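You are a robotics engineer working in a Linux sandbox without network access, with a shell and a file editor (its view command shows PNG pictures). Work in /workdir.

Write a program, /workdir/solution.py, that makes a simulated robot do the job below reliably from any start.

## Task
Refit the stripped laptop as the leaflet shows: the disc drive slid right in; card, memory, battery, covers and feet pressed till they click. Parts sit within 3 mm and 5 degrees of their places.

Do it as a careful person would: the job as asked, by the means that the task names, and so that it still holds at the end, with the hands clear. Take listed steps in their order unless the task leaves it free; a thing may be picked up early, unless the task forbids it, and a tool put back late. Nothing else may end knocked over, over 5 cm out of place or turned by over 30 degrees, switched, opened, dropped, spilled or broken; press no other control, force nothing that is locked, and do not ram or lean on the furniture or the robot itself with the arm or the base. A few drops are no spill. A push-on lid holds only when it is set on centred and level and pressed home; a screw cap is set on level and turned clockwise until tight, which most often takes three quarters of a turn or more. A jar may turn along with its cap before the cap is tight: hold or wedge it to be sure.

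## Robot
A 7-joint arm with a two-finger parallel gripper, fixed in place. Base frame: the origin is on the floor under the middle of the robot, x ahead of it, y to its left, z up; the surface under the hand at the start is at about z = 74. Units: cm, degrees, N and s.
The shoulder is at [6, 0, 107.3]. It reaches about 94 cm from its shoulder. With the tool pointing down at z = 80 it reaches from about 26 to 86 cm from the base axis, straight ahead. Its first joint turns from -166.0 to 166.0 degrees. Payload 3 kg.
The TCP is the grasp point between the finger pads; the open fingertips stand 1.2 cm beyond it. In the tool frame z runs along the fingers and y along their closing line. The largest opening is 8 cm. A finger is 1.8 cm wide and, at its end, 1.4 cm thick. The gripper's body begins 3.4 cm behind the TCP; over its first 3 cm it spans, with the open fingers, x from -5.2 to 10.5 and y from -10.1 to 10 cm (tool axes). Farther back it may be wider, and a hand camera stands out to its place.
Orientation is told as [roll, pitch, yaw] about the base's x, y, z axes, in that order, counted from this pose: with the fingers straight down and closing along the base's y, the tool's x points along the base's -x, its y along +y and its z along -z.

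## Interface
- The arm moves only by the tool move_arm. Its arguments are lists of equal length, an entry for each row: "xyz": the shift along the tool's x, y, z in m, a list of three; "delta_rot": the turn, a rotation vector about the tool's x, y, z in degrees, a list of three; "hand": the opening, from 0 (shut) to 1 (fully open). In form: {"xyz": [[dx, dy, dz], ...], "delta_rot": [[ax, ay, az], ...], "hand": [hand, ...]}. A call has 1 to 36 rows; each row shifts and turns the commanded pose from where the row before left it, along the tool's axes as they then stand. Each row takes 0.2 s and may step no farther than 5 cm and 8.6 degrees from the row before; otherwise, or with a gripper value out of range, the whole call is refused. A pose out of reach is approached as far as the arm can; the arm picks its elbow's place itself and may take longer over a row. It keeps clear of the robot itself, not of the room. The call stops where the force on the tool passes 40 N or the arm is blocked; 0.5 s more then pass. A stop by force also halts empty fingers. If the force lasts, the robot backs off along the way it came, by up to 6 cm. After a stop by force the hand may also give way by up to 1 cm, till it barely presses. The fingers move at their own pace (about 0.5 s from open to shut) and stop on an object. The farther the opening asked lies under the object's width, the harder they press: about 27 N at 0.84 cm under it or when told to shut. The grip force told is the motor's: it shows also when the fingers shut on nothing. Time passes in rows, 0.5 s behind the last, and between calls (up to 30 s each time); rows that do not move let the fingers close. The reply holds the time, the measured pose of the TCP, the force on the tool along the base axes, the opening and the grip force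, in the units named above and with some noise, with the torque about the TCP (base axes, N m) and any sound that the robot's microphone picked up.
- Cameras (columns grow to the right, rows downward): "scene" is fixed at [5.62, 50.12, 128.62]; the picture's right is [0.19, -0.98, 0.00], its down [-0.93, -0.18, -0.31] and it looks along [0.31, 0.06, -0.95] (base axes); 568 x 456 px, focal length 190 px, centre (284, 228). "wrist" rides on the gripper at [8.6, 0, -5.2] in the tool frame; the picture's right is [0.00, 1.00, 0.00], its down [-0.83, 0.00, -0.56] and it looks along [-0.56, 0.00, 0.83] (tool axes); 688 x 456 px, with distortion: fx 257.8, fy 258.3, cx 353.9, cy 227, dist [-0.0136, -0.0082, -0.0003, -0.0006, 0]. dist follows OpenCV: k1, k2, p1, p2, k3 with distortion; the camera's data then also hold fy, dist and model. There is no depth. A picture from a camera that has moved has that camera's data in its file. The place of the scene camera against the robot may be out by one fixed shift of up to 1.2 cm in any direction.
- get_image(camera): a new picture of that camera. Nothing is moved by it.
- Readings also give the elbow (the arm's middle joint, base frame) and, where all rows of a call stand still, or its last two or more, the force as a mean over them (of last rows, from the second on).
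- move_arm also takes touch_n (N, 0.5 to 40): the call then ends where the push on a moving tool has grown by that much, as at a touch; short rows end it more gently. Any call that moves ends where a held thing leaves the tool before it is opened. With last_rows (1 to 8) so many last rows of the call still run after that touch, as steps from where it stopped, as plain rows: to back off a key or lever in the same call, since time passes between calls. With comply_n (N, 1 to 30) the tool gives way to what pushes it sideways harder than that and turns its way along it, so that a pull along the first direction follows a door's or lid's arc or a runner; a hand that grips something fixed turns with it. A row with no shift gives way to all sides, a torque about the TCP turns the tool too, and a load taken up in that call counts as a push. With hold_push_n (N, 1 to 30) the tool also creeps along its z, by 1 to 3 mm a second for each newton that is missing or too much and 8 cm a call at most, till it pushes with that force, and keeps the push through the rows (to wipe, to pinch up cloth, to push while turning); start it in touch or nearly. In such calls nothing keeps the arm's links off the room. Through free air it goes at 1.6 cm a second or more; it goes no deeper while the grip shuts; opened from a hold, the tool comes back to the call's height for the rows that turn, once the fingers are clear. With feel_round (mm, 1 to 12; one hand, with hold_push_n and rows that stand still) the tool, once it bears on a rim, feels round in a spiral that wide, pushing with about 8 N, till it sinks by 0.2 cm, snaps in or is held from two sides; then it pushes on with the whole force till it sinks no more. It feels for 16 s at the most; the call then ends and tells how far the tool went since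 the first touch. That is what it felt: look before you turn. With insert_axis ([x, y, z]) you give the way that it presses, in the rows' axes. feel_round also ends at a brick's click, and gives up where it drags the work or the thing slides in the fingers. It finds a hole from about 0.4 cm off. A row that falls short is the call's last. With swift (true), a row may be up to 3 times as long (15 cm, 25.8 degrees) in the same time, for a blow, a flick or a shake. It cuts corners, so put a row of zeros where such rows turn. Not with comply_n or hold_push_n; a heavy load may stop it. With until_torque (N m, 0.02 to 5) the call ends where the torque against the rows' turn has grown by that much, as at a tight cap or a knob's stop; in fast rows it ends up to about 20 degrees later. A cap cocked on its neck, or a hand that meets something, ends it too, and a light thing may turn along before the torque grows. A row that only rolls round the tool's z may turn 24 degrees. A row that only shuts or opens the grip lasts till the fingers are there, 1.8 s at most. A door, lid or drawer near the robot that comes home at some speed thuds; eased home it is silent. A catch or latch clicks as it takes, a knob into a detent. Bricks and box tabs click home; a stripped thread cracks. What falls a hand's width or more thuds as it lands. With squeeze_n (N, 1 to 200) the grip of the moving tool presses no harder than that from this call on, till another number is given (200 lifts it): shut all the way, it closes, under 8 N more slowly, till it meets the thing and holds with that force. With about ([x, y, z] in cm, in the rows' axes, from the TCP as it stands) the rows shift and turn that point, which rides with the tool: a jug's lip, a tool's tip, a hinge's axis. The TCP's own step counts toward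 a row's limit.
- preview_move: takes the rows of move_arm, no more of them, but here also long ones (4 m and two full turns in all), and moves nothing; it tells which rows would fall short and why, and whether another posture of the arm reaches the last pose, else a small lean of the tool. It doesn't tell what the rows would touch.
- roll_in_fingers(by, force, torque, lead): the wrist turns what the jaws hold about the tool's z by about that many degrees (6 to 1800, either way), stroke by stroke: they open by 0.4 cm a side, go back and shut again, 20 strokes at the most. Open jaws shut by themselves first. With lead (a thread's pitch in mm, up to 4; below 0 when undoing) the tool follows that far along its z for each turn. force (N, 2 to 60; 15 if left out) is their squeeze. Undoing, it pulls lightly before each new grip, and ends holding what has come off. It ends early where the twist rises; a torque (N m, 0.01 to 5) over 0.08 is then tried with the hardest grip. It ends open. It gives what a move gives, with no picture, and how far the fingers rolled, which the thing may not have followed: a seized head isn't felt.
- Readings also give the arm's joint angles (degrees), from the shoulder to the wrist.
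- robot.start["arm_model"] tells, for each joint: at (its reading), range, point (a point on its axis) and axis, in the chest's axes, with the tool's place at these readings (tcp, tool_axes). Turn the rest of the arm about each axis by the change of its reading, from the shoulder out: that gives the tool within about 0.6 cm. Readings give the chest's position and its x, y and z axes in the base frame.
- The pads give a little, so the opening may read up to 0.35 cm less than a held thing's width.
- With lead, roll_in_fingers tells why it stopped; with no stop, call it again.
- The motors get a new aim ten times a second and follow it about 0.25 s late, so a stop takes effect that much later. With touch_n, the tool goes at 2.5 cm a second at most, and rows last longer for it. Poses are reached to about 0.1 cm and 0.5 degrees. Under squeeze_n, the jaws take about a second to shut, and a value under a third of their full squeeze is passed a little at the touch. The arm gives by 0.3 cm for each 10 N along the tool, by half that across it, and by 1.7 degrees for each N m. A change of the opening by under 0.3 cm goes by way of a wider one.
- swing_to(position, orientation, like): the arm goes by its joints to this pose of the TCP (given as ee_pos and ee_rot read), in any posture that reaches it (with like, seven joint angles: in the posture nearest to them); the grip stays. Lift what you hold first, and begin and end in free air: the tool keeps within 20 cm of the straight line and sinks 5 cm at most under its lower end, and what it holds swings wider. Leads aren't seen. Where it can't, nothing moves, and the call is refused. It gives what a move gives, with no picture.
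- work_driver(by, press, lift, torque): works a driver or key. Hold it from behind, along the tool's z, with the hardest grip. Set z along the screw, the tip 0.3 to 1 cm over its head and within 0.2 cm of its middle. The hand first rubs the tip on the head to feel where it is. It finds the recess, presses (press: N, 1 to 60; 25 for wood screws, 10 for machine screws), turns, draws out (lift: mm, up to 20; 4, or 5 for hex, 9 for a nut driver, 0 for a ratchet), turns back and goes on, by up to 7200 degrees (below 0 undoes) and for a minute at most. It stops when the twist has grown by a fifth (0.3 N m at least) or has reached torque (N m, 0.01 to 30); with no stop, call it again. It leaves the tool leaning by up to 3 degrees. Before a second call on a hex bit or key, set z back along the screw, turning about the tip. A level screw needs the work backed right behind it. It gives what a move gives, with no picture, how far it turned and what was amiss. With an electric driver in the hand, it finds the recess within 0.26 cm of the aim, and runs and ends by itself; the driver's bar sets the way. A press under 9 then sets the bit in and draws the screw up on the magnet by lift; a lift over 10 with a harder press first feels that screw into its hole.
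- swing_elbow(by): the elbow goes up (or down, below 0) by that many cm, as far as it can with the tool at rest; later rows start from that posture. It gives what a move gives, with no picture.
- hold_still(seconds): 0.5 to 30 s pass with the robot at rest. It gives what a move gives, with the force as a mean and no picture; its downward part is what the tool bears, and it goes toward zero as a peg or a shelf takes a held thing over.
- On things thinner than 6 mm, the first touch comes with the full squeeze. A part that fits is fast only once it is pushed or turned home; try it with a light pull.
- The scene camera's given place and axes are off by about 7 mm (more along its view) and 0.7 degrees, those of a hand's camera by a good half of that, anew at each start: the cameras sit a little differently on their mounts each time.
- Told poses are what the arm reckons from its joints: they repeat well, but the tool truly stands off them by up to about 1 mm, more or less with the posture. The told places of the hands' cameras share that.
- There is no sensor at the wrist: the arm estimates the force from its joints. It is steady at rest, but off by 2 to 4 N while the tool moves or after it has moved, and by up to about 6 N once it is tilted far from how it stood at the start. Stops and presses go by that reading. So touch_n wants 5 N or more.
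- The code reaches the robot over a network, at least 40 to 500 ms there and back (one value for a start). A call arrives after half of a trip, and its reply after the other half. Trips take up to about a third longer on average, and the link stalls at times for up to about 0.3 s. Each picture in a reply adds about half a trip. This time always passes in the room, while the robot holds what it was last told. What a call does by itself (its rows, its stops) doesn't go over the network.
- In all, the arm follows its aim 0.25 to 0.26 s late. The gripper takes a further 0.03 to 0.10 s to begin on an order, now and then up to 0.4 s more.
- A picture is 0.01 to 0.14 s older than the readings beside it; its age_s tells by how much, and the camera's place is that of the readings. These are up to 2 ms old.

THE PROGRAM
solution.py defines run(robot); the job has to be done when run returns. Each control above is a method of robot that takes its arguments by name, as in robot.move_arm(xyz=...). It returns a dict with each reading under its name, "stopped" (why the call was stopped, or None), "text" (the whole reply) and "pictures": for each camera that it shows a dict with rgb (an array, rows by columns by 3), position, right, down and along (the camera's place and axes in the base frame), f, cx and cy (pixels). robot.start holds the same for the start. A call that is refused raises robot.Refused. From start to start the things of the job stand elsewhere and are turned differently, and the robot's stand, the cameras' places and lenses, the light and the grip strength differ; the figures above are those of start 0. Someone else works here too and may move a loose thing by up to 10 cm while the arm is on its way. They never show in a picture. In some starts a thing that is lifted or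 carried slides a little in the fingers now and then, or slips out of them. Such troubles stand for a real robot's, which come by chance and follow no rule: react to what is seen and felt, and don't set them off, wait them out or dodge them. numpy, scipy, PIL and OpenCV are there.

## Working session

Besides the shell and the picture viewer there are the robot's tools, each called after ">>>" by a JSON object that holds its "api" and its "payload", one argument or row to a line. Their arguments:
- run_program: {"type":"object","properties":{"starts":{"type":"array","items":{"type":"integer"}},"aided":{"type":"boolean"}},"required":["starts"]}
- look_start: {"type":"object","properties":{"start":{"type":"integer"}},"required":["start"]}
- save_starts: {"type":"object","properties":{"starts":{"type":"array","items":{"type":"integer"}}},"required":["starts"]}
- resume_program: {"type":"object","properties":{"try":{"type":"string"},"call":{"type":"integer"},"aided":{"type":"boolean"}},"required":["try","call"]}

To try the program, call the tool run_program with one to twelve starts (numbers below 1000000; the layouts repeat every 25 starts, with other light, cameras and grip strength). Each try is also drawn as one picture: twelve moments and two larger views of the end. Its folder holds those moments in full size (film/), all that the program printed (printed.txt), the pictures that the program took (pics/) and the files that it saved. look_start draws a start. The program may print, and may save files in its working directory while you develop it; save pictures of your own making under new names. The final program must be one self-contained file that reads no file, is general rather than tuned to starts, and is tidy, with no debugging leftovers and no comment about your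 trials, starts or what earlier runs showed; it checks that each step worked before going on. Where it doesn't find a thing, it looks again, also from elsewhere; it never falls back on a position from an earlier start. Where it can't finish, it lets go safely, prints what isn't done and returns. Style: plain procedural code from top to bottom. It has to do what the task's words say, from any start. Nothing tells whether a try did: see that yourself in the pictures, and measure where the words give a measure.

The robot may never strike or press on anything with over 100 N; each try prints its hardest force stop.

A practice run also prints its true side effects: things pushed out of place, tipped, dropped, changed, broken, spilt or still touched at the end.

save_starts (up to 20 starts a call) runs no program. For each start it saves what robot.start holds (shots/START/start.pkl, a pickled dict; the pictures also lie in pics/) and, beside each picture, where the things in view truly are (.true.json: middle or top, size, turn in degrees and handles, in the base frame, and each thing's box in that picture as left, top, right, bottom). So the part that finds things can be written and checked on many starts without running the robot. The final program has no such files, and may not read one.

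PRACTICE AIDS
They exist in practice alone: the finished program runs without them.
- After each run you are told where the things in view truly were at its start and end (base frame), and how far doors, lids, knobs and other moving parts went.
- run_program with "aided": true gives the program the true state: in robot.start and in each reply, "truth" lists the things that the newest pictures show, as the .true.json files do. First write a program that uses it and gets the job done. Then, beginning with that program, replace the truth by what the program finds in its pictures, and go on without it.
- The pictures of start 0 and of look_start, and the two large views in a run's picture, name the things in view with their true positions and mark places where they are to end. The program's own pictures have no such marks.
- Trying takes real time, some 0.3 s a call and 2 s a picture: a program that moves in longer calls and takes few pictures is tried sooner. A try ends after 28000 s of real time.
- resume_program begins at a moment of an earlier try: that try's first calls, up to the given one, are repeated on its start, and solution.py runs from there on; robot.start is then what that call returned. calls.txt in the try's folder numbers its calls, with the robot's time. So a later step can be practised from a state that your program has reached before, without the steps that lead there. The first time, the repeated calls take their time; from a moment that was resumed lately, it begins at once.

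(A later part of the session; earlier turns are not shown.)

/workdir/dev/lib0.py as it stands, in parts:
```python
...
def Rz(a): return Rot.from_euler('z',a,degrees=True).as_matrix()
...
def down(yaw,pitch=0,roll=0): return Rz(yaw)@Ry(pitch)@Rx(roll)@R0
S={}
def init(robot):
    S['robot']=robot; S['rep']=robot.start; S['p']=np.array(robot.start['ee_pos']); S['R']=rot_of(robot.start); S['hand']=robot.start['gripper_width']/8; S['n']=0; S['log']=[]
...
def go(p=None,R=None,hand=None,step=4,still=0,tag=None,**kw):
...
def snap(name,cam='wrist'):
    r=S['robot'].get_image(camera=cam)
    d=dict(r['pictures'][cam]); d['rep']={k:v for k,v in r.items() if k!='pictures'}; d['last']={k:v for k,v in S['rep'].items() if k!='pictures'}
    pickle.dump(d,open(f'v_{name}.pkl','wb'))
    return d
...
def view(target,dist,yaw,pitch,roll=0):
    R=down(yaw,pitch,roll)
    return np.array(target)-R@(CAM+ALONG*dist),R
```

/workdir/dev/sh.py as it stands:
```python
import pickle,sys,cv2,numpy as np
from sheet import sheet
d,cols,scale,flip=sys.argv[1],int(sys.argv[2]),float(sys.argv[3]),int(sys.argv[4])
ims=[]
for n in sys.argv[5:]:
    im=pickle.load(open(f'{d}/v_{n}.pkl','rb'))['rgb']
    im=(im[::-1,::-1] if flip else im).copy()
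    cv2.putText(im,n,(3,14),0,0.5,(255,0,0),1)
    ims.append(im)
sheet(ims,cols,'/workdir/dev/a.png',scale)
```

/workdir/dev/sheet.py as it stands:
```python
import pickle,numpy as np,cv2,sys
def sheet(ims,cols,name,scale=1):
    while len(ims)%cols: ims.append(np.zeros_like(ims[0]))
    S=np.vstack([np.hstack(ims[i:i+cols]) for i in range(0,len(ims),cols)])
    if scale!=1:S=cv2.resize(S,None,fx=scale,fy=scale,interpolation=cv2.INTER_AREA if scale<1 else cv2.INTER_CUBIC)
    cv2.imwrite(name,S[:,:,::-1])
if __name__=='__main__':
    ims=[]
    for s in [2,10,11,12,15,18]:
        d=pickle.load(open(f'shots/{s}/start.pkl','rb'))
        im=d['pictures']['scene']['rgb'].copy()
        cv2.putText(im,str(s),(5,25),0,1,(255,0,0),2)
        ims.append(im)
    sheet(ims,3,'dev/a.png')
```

View /workdir/dev/a.png

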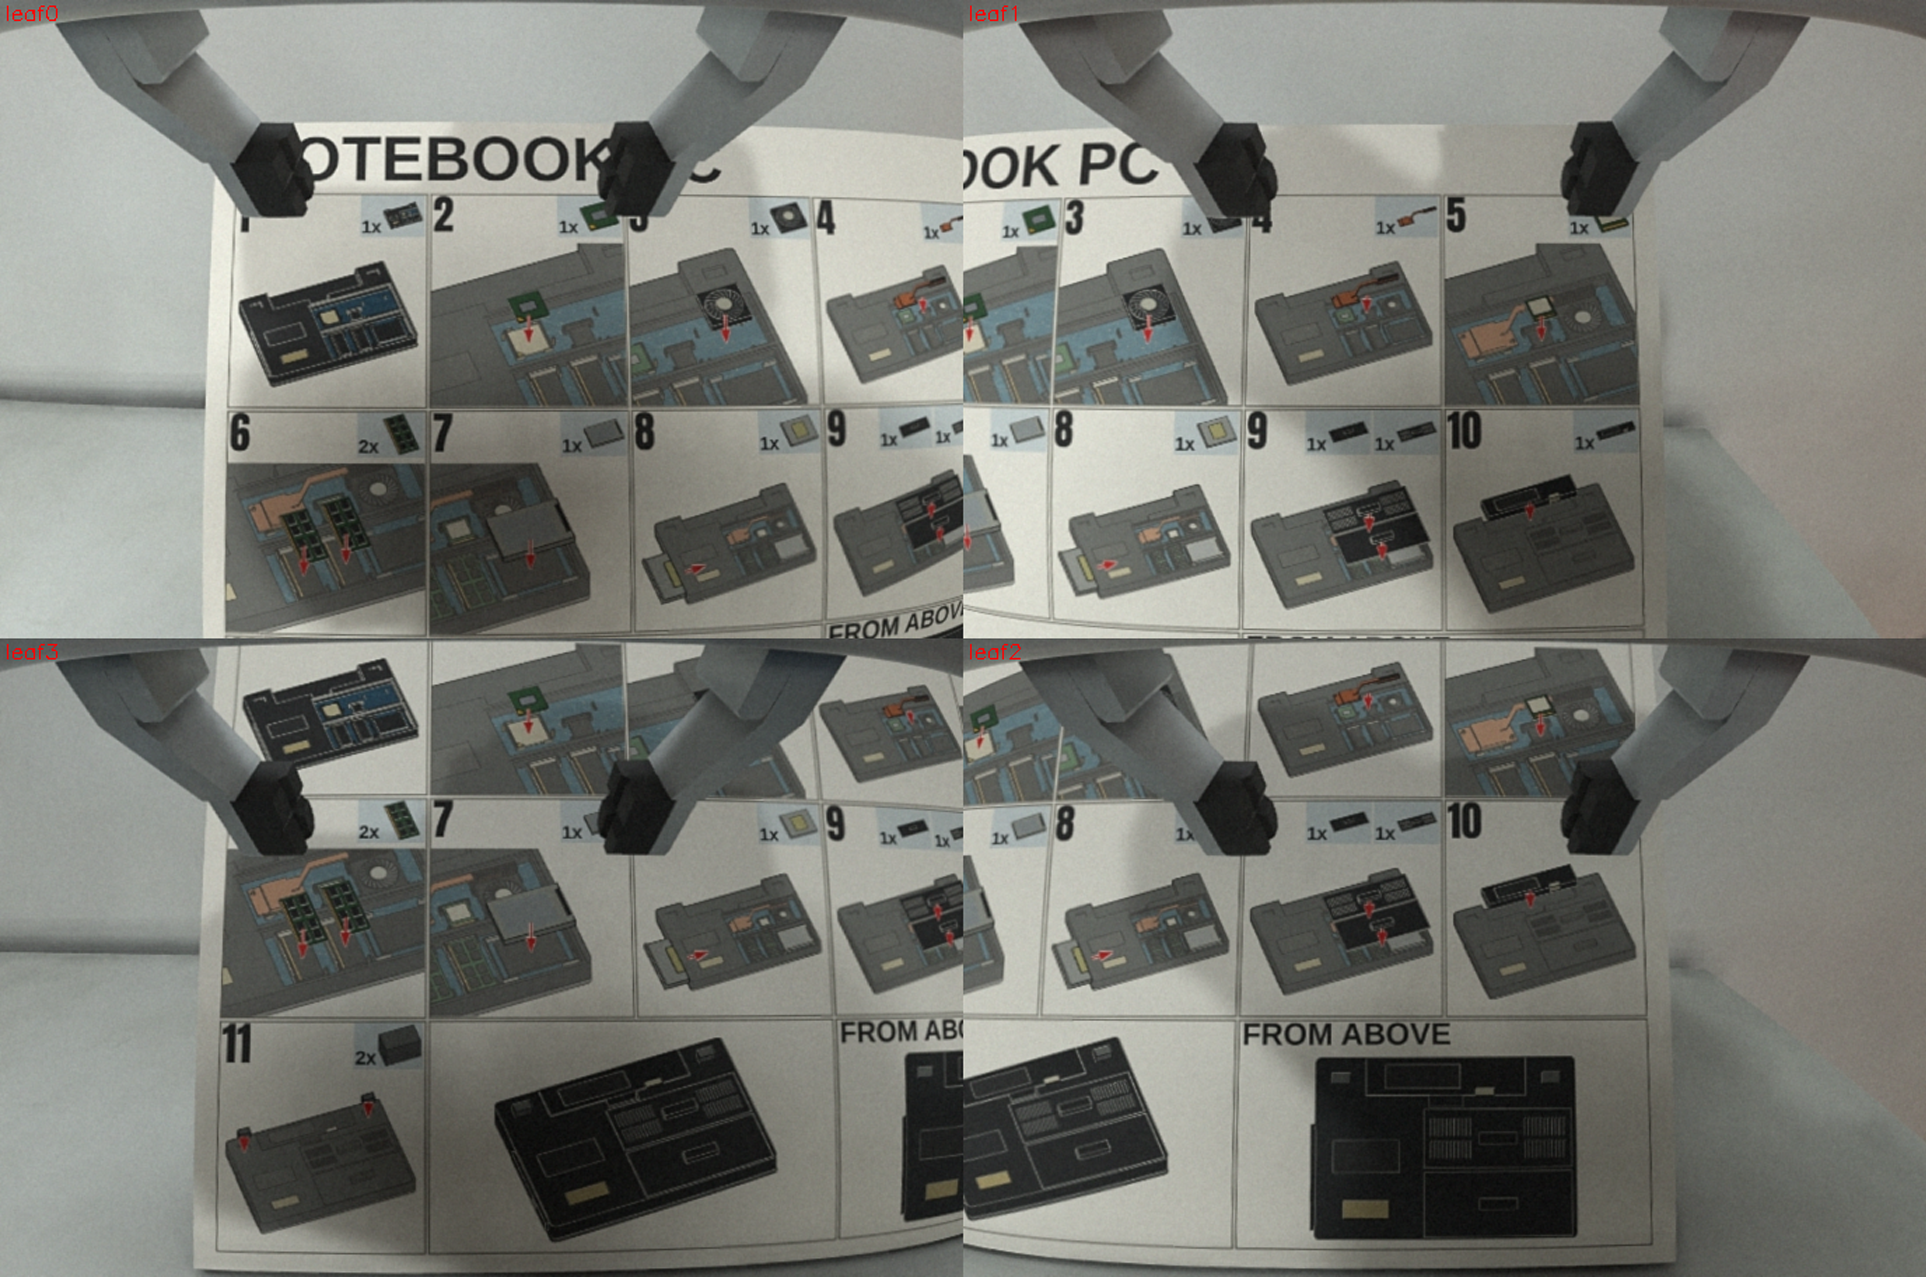

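```bash
cd /workdir; python3 dev/sh.py runs/004_start2 2 1.3 1 top top0 top3 top2
```

```text
(no output)
```

View /workdir/dev/a.png

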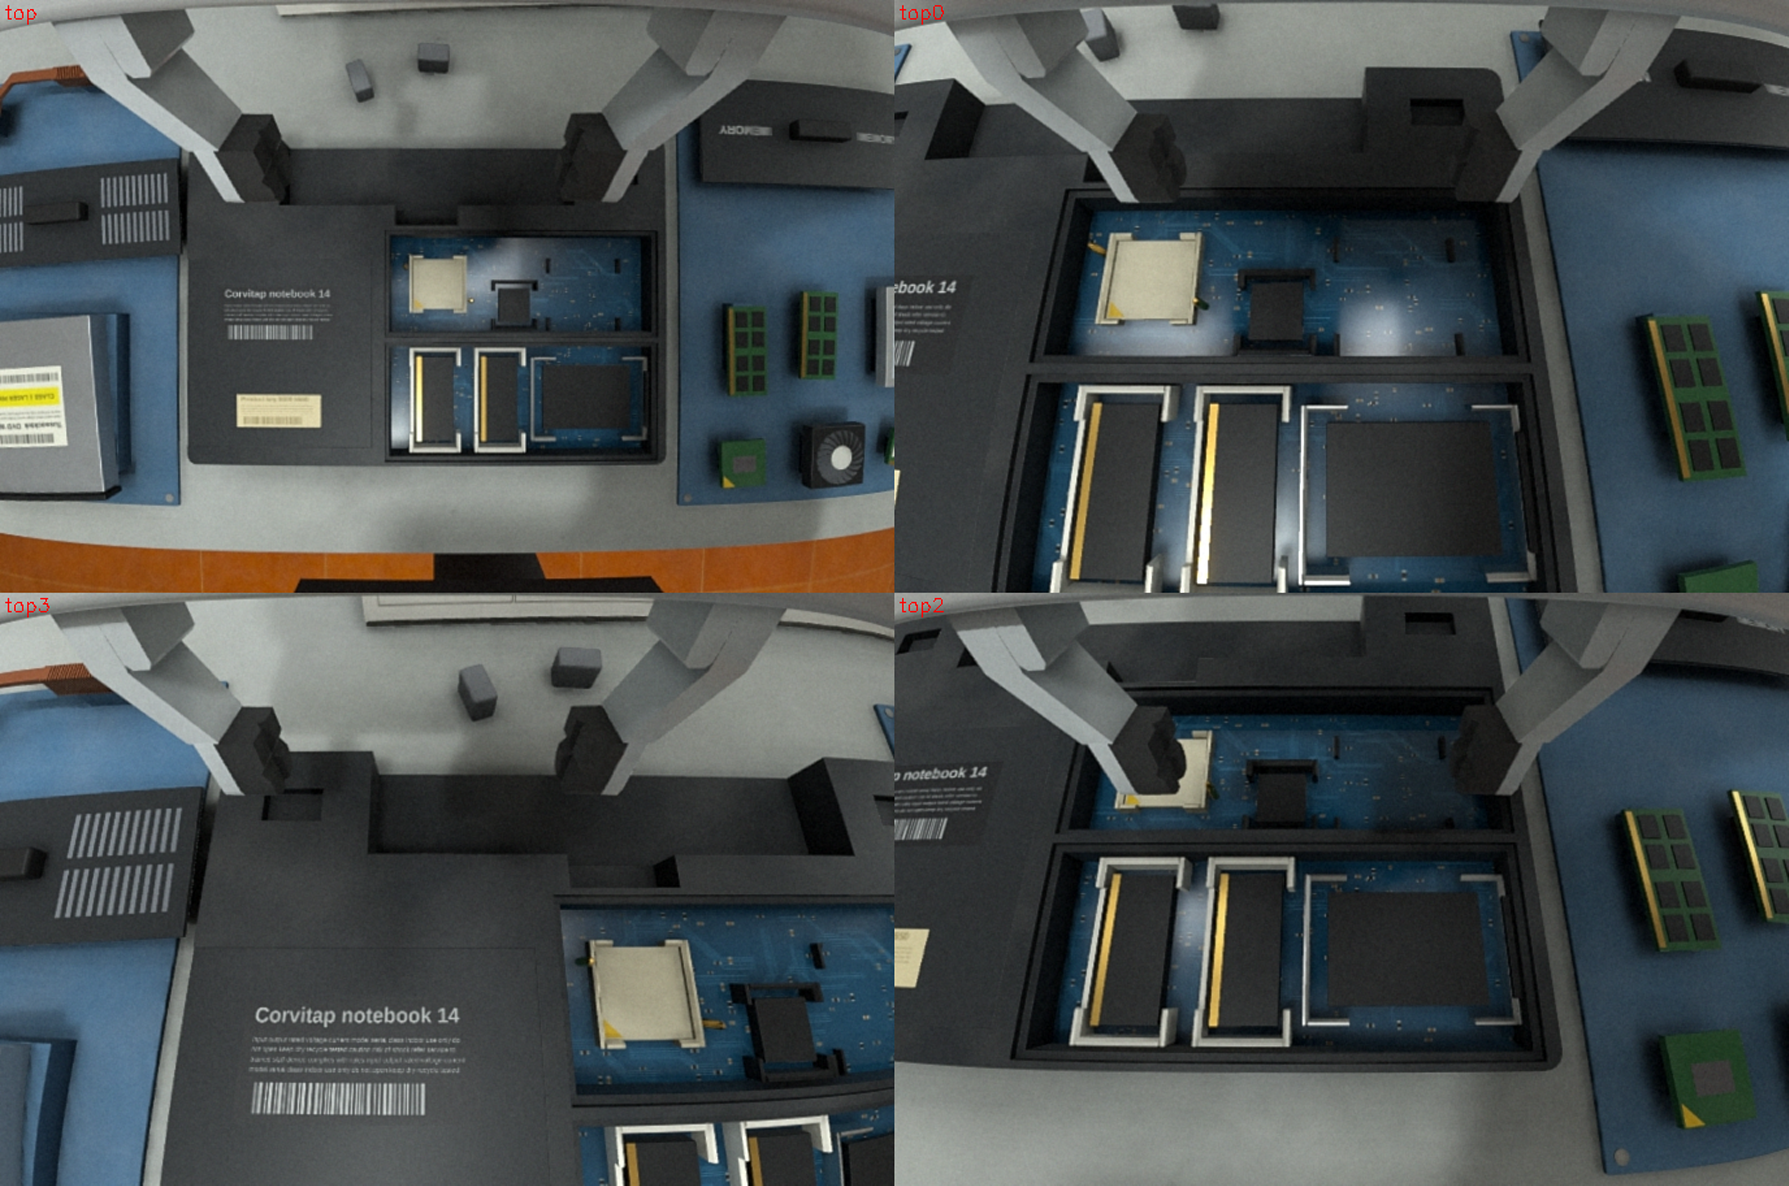

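```bash
cd /workdir; cat > dev/tab2.py <<'E'
import json,pickle,numpy as np,collections
for s in range(25):
    T=json.load(open(f'shots/{s}/pics/000_scene.true.json'))['things']
    d=pickle.load(open(f'shots/{s}/start.pkl','rb'))
    H=[t for t in T if t['name']=='heat pipe'][0]
    a=np.radians(H['yaw']);R=np.array([[np.cos(a),np.sin(a)],[-np.sin(a),np.cos(a)]])
    L=np.array(H['centre'][:2])-R.T@[-31.3,15.25]
    b=R@(np.array([6,0])-L)
    o=f'{s} sh({b[0]:.0f},{b[1]:.0f})'
    for t in T:
        p=R@(np.array(t['centre'][:2])-L); y=int((t['yaw']-H['yaw']+180)%360-180)
        n={'slim disc drive':'D','long battery pack':'B','push-in foot':'F'}.get(t['name'])
        if not n and t['name'] not in('leaflet','stripped laptop') and (t['tilt']>1 or t['foot_top_z'][0]<75.2): n=t['name'].split()[1][:3]
        if n: o+=f" {n}({p[0]:.1f},{p[1]:.1f},{y}"+(f",t{t['tilt']},z{t['centre'][2]-74:.1f}" if t['tilt'] or len(n)>1 else '')+')'
    print(o)
for s in range(0,25,3):
    d=pickle.load(open(f'shots/{s}/start.pkl','rb'));w=d['pictures']['wrist'];print({k:w.get(k) for k in('f','fy','cx','cy','dist','model')},w['rgb'].shape,(w['position']-d['ee_pos']).round(2),w['along'],'dist' in d['pictures']['scene'])
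E
python3 dev/tab2.py; cat shots/2/pics/000_wrist.json; cat shots/*/pics/000_wrist.json | grep -o '"model": "[a-z]*"' | sort | uniq -c
```

```text
0 sh(23,-44) D(-28.1,-7.0,0) car(39.1,-11.1,-3,t37,z1.3) B(-47.6,-4.4,175,t1,z1.2) F(20.3,33.6,-136) F(41.5,-17.9,-19,t90,z0.7)
1 sh(10,-39) pro(25.5,-12.4,2,t29,z1.3) D(-27.8,-10.5,19) car(37.8,-12.7,14,t35,z1.2) B(-49.2,-6.5,111,t2,z1.1) F(13.8,16.2,164) F(3.3,16.5,-68)
2 sh(9,-38) D(-30.2,-8.2,94) B(-49.0,-7.4,153) F(0.5,18.7,177) F(-5.2,16.9,109)
3 sh(13,-54) pro(24.2,-7.6,2,t0,z0.5) D(-28.1,-7.0,0) car(37.7,-12.3,0,t37,z1.2) mem(29.9,0.9,5,t13,z1.2) B(-42.3,0.5,96) F(27.4,25.0,-179) F(17.1,-14.4,101)
4 sh(8,-49) D(-28.1,-7.0,0) B(-46.7,-6.5,-105,t3,z1.2) F(24.0,5.2,-5) F(15.2,16.3,-136)
5 sh(3,-44) D(-28.1,-7.0,0) B(-49.7,-5.1,-56,t1,z1.1) F(3.5,21.2,-58) F(23.5,27.6,167)
6 sh(8,-49) D(-26.1,-10.3,-171) mem(29.7,0.3,13,t15,z1.3) B(-51.7,-7.2,99) F(41.4,5.1,151) F(46.1,-1.9,-22)
7 sh(13,-54) pro(25.3,-12.3,-2,t30,z1.3) D(-30.2,-9.5,161) B(-47.9,-5.9,-119,t2,z1.2) F(25.5,4.4,-1) F(10.5,-16.5,-116)
8 sh(8,-49) D(-29.6,-10.3,-171) mem(25.1,2.7,-16,t9,z1.0) mem(30.7,0.9,-2,t13,z1.2) B(-45.1,-0.4,84,t5,z1.2) F(17.3,-15.7,-49) F(44.3,-10.8,5)
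9 sh(18,-44) D(-25.2,-7.2,-92) mem(25.0,0.1,-10,t16,z1.4) mem(30.2,0.7,1,t14,z1.2) B(-48.9,-7.3,-3) F(13.7,14.2,-29) F(30.9,28.6,51)
10 sh(13,-49) D(-29.8,-10.4,-92) car(38.5,-9.6,15,t0,z0.5) B(-49.0,-5.8,-115,t2,z1.1) F(7.1,19.1,-19) F(15.5,18.6,-8)
11 sh(4,-38) pro(23.8,-9.9,4,t21,z1.1) D(-29.5,-9.7,-5) car(37.6,-12.0,-1,t33,z1.1) B(-45.6,-5.3,-117,t2,z1.2) F(31.7,4.3,-73) F(23.2,23.5,-51)
12 sh(8,-54) D(-28.1,-7.0,0) car(39.1,-10.5,2,t26,z1.1) mem(31.1,0.3,-8,t15,z1.3) B(-51.7,1.0,82) F(0.7,15.5,55) F(36.9,-17.8,131)
13 sh(3,-49) D(-28.1,-7.0,0) car(36.7,-12.0,-4,t0,z0.5) mem(24.8,0.2,-13,t16,z1.3) B(-41.8,-0.6,88) F(-14.0,15.9,-166) F(38.9,6.0,125)
14 sh(10,-39) pro(25.8,-12.5,-7,t24,z1.2) D(-27.6,-11.3,-108) B(-51.0,-7.9,106) F(6.0,16.1,39) F(43.8,-13.7,-78)
15 sh(-0,-44) D(-28.1,-7.0,0) B(-52.1,-4.8,-87) F(14.3,15.3,169) F(10.9,-15.1,-39)
16 sh(14,-37) pro(24.0,-8.2,2,t0,z0.5) D(-28.1,-7.0,0) car(37.7,-12.6,1,t35,z1.2) B(-51.2,1.3,90) F(-6.3,20.1,58) F(33.8,5.5,-86)
17 sh(14,-37) pro(24.3,-10.8,0,t32,z1.3) D(-24.9,-10.2,178) car(39.3,-10.7,-1,t30,z1.1) mem(25.0,1.6,-16,t11,z1.1) B(-48.1,-5.3,71,t2,z1.1) F(6.9,-15.1,169) F(6.9,18.8,-51)
18 sh(13,-49) D(-28.8,-11.4,-17) car(36.6,-12.2,-3,t0,z0.5) B(-49.0,-2.2,-119,t2,z1.1) F(25.8,28.2,-170) F(3.5,22.2,-47)
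19 sh(13,-54) pro(25.4,-12.5,2,t29,z1.3) D(-34.2,-8.0,-94,t8,z1.9) mem(29.7,-0.0,13,t17,z1.4) B(-49.0,-8.2,111,t2,z1.1) F(45.9,9.9,-128) F(21.9,4.6,119)
20 sh(8,-59) D(-26.7,-11.5,83) mem(30.9,2.6,-4,t10,z1.0) B(-41.2,-5.0,90) F(44.7,-7.7,23) F(-2.3,19.5,-50)
21 sh(9,-37) D(-28.1,-7.0,0) B(-49.1,-7.3,-67,t2,z1.1) F(45.9,-10.5,-47) F(27.9,4.3,-90)
22 sh(13,-54) D(-28.1,-7.0,0) car(38.8,-10.5,5,t27,z1.1) B(-48.0,-5.5,60,t2,z1.2) F(-2.2,19.5,-13) F(42.2,10.2,68)
23 sh(8,-54) D(-28.1,-7.0,0) B(-51.5,-3.6,-171) F(0.1,18.2,135) F(44.1,12.4,6)
24 sh(18,-54) D(-24.7,-10.5,-180) mem(30.3,0.5,8,t14,z1.3) B(-44.2,-8.0,-132) F(17.8,16.5,-50) F(26.3,21.5,16)
{'f': 257.8, 'fy': 258.3, 'cx': 353.9, 'cy': 227.0, 'dist': array([-0.0136, -0.0082, -0.0003, -0.0006,  0.    ]), 'model': 'radial'} (456, 688, 3) [-8.56 -0.07  5.18] [ 0.564   0.0011 -0.8257] False
{'f': 257.8, 'fy': 258.3, 'cx': 353.9, 'cy': 227.0, 'dist': array([-0.0136, -0.0082, -0.0003, -0.0006,  0.    ]), 'model': 'radial'} (456, 688, 3) [-8.63  0.08  5.19] [ 5.623e-01 -6.000e-04 -8.270e-01] False
{'f': 257.8, 'fy': 258.3, 'cx': 353.9, 'cy': 227.0, 'dist': array([-0.0136, -0.0082, -0.0003, -0.0006,  0.    ]), 'model': 'radial'} (456, 688, 3) [-8.53 -0.05  5.15] [ 0.5646  0.0021 -0.8254] False
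{'f': 257.8, 'fy': 258.3, 'cx': 353.9, 'cy': 227.0, 'dist': array([-0.0136, -0.0082, -0.0003, -0.0006,  0.    ]), 'model': 'radial'} (456, 688, 3) [-8.7  -0.05  5.18] [ 5.615e-01 -1.000e-04 -8.275e-01] False
{'f': 257.8, 'fy': 258.3, 'cx': 353.9, 'cy': 227.0, 'dist': array([-0.0136, -0.0082, -0.0003, -0.0006,  0.    ]), 'model': 'radial'} (456, 688, 3) [-8.66  0.13  5.2 ] [ 0.5593 -0.0024 -0.8289] False
{'f': 257.8, 'fy': 258.3, 'cx': 353.9, 'cy': 227.0, 'dist': array([-0.0136, -0.0082, -0.0003, -0.0006,  0.    ]), 'model': 'radial'} (456, 688, 3) [-8.58 -0.07  5.16] [ 5.612e-01 -4.000e-04 -8.277e-01] False
{'f': 257.8, 'fy': 258.3, 'cx': 353.9, 'cy': 227.0, 'dist': array([-0.0136, -0.0082, -0.0003, -0.0006,  0.    ]), 'model': 'radial'} (456, 688, 3) [-8.58 -0.04  5.18] [ 0.5618 -0.001  -0.8273] False
{'f': 257.8, 'fy': 258.3, 'cx': 353.9, 'cy': 227.0, 'dist': array([-0.0136, -0.0082, -0.0003, -0.0006,  0.    ]), 'model': 'radial'} (456, 688, 3) [-8.7   0.01  5.19] [ 5.619e-01  8.000e-04 -8.272e-01] False
{'f': 257.8, 'fy': 258.3, 'cx': 353.9, 'cy': 227.0, 'dist': array([-0.0136, -0.0082, -0.0003, -0.0006,  0.    ]), 'model': 'radial'} (456, 688, 3) [-8.72 -0.03  5.18] [ 5.625e-01  8.000e-04 -8.267e-01] False
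{"position": [36.22, -18.8, 107.63], "right": [-0.0006, 1.0, 0.0018], "down": [0.8256, -0.0005, 0.5643], "along": [0.5643, 0.002, -0.8256], "f": 257.8, "cx": 353.9, "cy": 227.0, "fy": 258.3, "dist": [-0.0136, -0.0082, -0.0003, -0.0006, 0], "model": "radial", "age_s": 0.042}     25 "model": "radial"
```

>>> {"api": "save_starts", "payload": {
  "starts": [46,71,96,121,146,171,196,221]
}}

```text
shots/46: start.pkl, pics/000_scene.true.json, pics/000_wrist.true.json
shots/71: start.pkl, pics/000_scene.true.json, pics/000_wrist.true.json
shots/96: start.pkl, pics/000_scene.true.json, pics/000_wrist.true.json
shots/121: start.pkl, pics/000_scene.true.json, pics/000_wrist.true.json
shots/146: start.pkl, pics/000_scene.true.json, pics/000_wrist.true.json
shots/171: start.pkl, pics/000_scene.true.json, pics/000_wrist.true.json
shots/196: start.pkl, pics/000_scene.true.json, pics/000_wrist.true.json
shots/221: start.pkl, pics/000_scene.true.json, pics/000_wrist.true.json
```

```bash
cd /workdir; python3 - <<'E'
import sys; sys.path.insert(0,'dev')
from sheet import *
ims=[]
for s in [21,46,71,96,121,146,171,196,221]:
    d=pickle.load(open(f'shots/{s}/start.pkl','rb'))
    im=d['pictures']['wrist']['rgb'][::-1,::-1].copy()
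    cv2.putText(im,str(s),(5,25),0,1,(255,0,0),2)
    ims.append(im)
sheet(ims,3,'dev/a.png',0.8)
E
```

```text
(no output)
```

View /workdir/dev/a.png

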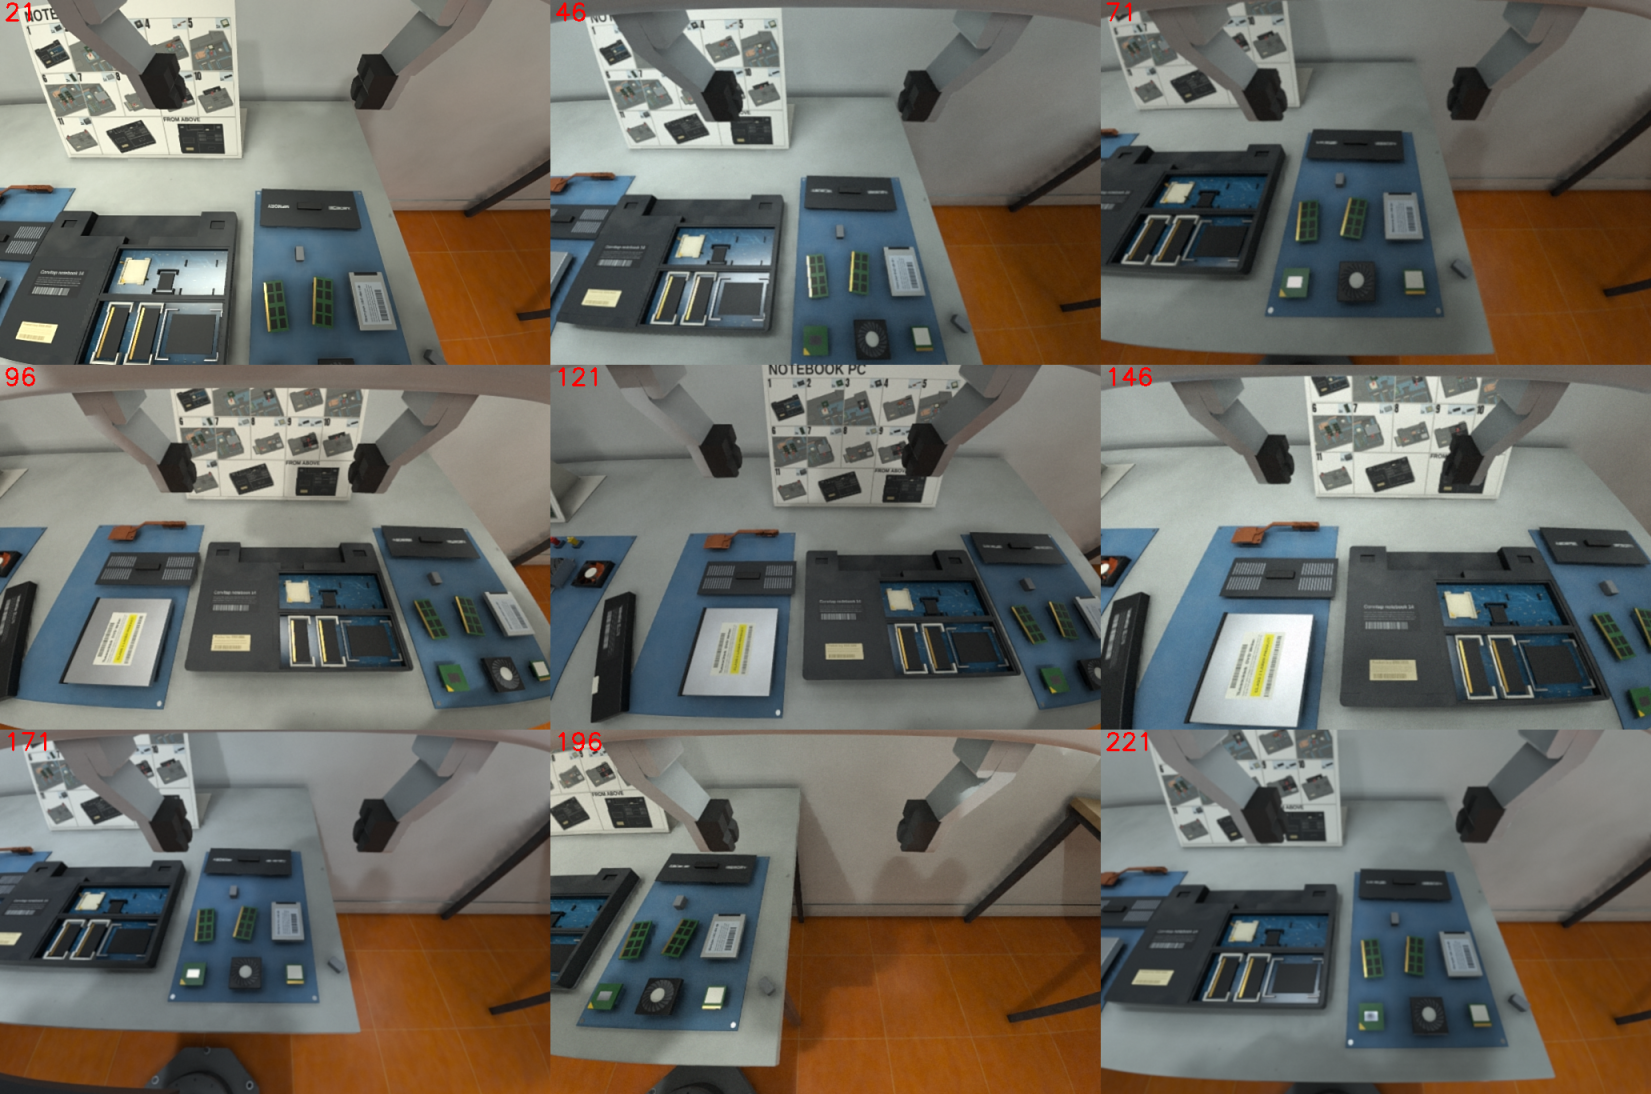

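```bash
cd /workdir; cat > dev/e2.py <<'E'
def run(robot):
    init(robot)
    T=robot.start['truth']; pickle.dump(T,open('truth.pkl','wb'))
    L=np.array([43.5,9.0,74.]); RL=Rz(-90)
    def W(x,y,z): return L+RL@np.array([x,y,z])
    def look(name,t,d,yaw,pitch=0):
        p,R=view(t,d,yaw,pitch)
        if np.degrees(Rot.from_matrix(S['R'].T@R).magnitude())>100:
            y0=S['yaw']; go((S['p']+p)/2+[0,0,3],down((y0+yaw)/2))
        S['yaw']=yaw
        rep=go(p,R,still=2); snap(name)
        e=np.linalg.norm(np.array(rep['ee_pos'])-p)
        if e>0.15: print(name,e,rep['joint angles'])
    S['yaw']=0
    g=lambda n,i=0:np.array([t for t in T if t['name']==n][i]['centre'])
    for yaw in (0,-90,90,180):
        P=[('cpu',g('laptop processor')),('fan',g('laptop fan')),('card',g('wireless card')),('foot',g('push-in foot',0)),('ssd',g('small solid-state disk')),('mem',g('laptop memory stick')),('plain',g('plain bay cover')),
           ('Lfr',W(13.5,9,3)),('Lfan',W(10,1,2.5)),('Lssd',W(10,-7,2.5)),('Lmem',W(2,-7,2.5)),('Lcpu',W(2.5,1,2.5)),('Lbat',W(0,8,3)),('Lfl',W(-13.5,9,3)),('Llab',W(-10,-4,3)),
           ('vent',g('vented bay cover')),('pipe',g('heat pipe')),('drive',g('slim disc drive')),('bat',g('long battery pack'))]
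        if yaw in(-90,180):P=P[::-1]
        for n,t in P:
            az=np.degrees(np.arctan2(t[1],t[0]-6))
            y=float(np.clip(yaw,az-100,az+190))
            d=14 if n in('drive','bat','Llab') else 11.5
            look(f'{n}_{yaw}',t,d,y)
    look('x',W(33,-7,2),20,90,0)
    look('ovR',W(31,0,1),30,0,20); look('ovM',W(0,0,1),30,0,20); look('ovL',W(-35,0,1),30,0,20)
    look('bay',W(-16.7,-4,3),12,-70,-15)
    look('drivelow',W(-28,-13,1.5),12,0,-28)
    look('pipelow',W(-31,15,2),10,0,-20)
    look('smalllow',W(31,-12,1.5),12,0,-28)
    go(W(31,-5,12),down(0)); go(W(-8,17,12),down(0)); go(W(-24,30,8),down(0))
    for h in (1,.75,.5,.25,0):
        go(hand=h,still=4,tag='h'); snap(f'fing{h}')
E
cat dev/lib0.py dev/e2.py > solution.py
```

```text
(no output)
```

>>> {"api": "run_program", "payload": {
  "starts": [21],
  "aided": true
}}

```text
start 21: the program ran to its end; ended at 217 s after 182 calls; force stops 1, the hardest at 40 N; side effects: none; picture: runs/006_start21/film.png
truly, at the start (base frame, cm): laptop processor middle [31.2, -14.4, 75.5], turned -89.0 degrees; heat pipe middle [58.7, 40.3, 75.9], turned -90.0 degrees; laptop fan middle [31.3, -22.5, 75.8], turned -90.0 degrees; small solid-state disk middle [40.7, -29.2, 75.7], turned 0.0 degrees; slim disc drive middle [36.5, 37.1, 76.2], turned -90.0 degrees; wireless card middle [31.3, -30.0, 75.5], turned -90.0 degrees; laptop memory stick middle [40.1, -14.6, 75.4], turned -84.0 degrees; laptop memory stick middle [40.6, -21.9, 75.4], turned -99.0 degrees; long battery pack middle [36.1, 58.1, 75.1], turned -157.0 degrees; vented bay cover middle [49.7, 37.2, 75.8], turned -90.0 degrees; plain bay cover middle [56.6, -21.5, 75.8], turned -92.0 degrees; push-in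 foot middle [33.0, -36.9, 74.8], turned -137.0 degrees; push-in foot middle [47.8, -18.9, 75.1], turned 180.0 degrees; stripped laptop middle [43.5, 9.0, 75.6], turned -90.0 degrees
truly, at the end (base frame, cm): laptop processor middle [31.2, -14.4, 75.5], turned -89.0 degrees; heat pipe middle [58.7, 40.3, 75.9], turned -90.0 degrees; laptop fan middle [31.3, -22.5, 75.8], turned -90.0 degrees; small solid-state disk middle [40.7, -29.2, 75.7], turned 0.0 degrees; slim disc drive middle [36.5, 37.1, 76.2], turned -90.0 degrees; wireless card middle [31.3, -30.0, 75.5], turned -90.0 degrees; laptop memory stick middle [40.1, -14.6, 75.4], turned -84.0 degrees; laptop memory stick middle [40.6, -21.9, 75.4], turned -99.0 degrees; long battery pack middle [36.1, 58.1, 75.1], turned -157.0 degrees; vented bay cover middle [49.7, 37.2, 75.8], turned -90.0 degrees; plain bay cover middle [56.6, -21.5, 75.8], turned -92.0 degrees; push-in foot middle [33.0, -36.9, 74.8], turned -137.0 degrees; push-in foot middle [47.8, -18.9, 75.1], turned 180.0 degrees; stripped laptop middle [43.5, 9.0, 75.6], turned -90.0 degrees; leaflet middle [85.4, 11.6, 87.3], turned -90.0 degrees
1.2, -95.9, 149.7, -90.2, 79.1, -87.4]
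pipe_180 11.605324243746917 [141.4, -82.0, -101.2, 113.1, -86.4, 76.4, -107.1]
vent_180 11.654910029790026 [130.5, -79.4, -100.9, 131.6, -88.7, 74.6, -99.4]
Llab_180 11.640202749093334 [87.1, -74.3, -94.2, 159.3, -87.7, 73.6, -114.9]
Lfl_180 11.533911123400422 [108.5, -77.2, -99.7, 137.3, -87.7, 73.9, -115.9]
Lbat_180 11.547821344413848 [88.6, -75.3, -99.9, 141.3, -87.7, 72.4, -132.1]
Lcpu_180 11.592647618318258 [74.3, -73.3, -99.9, 152.8, -90.3, 70.6, -134.6]
Lmem_180 11.594904303292026 [62.6, -6.7, -83.4, 172.5, -36.8, 10.8, -164.6]
Lssd_180 11.634670077079965 [68.3, -8.1, -102.8, 168.3, -37.5, 13.1, -178.1]
Lfan_180 11.591651901368502 [93.5, -19.4, -122.3, 154.1, -47.0, 22.6, -165.7]
Lfr_180 11.55019306342972 [102.3, -29.7, -127.6, 138.1, -47.0, 32.4, -167.2]
plain_180 11.574378727725001 [103.1, -42.5, -136.4, 115.0, -44.7, 41.5, -172.2]
mem_180 11.553972870932341 [84.1, -22.7, -131.5, 149.0, -47.5, 23.2, -171.6]
ssd_180 11.620863801547792 [85.1, -32.2, -138.7, 129.8, -41.3, 32.6, -171.8]
foot_180 11.628534936567114 [79.7, -34.0, -143.6, 126.2, -39.6, 32.1, -170.2]
card_180 11.5999715244068 [75.4, -25.4, -140.1, 139.9, -39.1, 25.9, -171.5]
fan_180 11.673115650151267 [73.5, -18.3, -135.4, 151.1, -39.9, 20.9, -173.9]
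cpu_180 11.643089846837604 [71.6, -12.2, -128.9, 161.8, -41.1, 14.8, -178.3]
x 11.678929574237529 [80.5, -14.7, -133.1, 137.8, -19.3, 34.2, -127.9]
ovR 11.70918461290361 [102.0, -10.8, -138.9, 121.8, -20.3, 68.6, -26.1]
ovM 11.771825357831942 [120.9, 18.2, -125.3, 143.7, 12.9, 68.4, -15.8]
ovL 11.762994273648783 [105.3, 17.9, -71.5, 123.2, 29.4, 72.2, 17.3]
bay 11.708125459570494 [116.8, 35.2, -74.7, 157.4, 49.4, 27.7, 65.9]
drivelow 11.745603733099502 [119.5, 23.0, -46.9, 169.5, 37.5, -16.2, 38.9]
pipelow 11.54115910314044 [52.4, 35.0, -21.8, 123.6, 11.3, 7.1, 24.8]
smalllow 11.657852660366295 [-64.3, 28.4, -12.2, 139.0, -98.7, -32.6, 27.7]
h pos [48.48, -12.15, 85.88] err [-25.02 -45.15   3.88] [  0.  -10.1   0.4] F [-1.1, -0.5, 0.2] w 7.99 0.1 None []
h pos [48.48, -12.15, 85.88] err [-25.02 -45.15   3.88] [  0.  -10.1   0.4] F [-1.1, -0.6, 0.3] w 5.99 0.0 None []
h pos [48.47, -12.15, 85.87] err [-25.03 -45.15   3.87] [  0.  -10.1   0.4] F [-1.2, -0.8, 0.3] w 4.0 0.1 None []
h pos [48.47, -12.15, 85.87] err [-25.03 -45.15   3.87] [  0.  -10.1   0.4] F [-1.2, -0.9, 0.3] w 2.0 0.1 None []
h pos [48.48, -12.15, 85.88] err [-25.02 -45.15   3.88] [  0.  -10.1   0.4] F [-1.4, -1.2, 0.2] w 0.0 23.8 None []
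```

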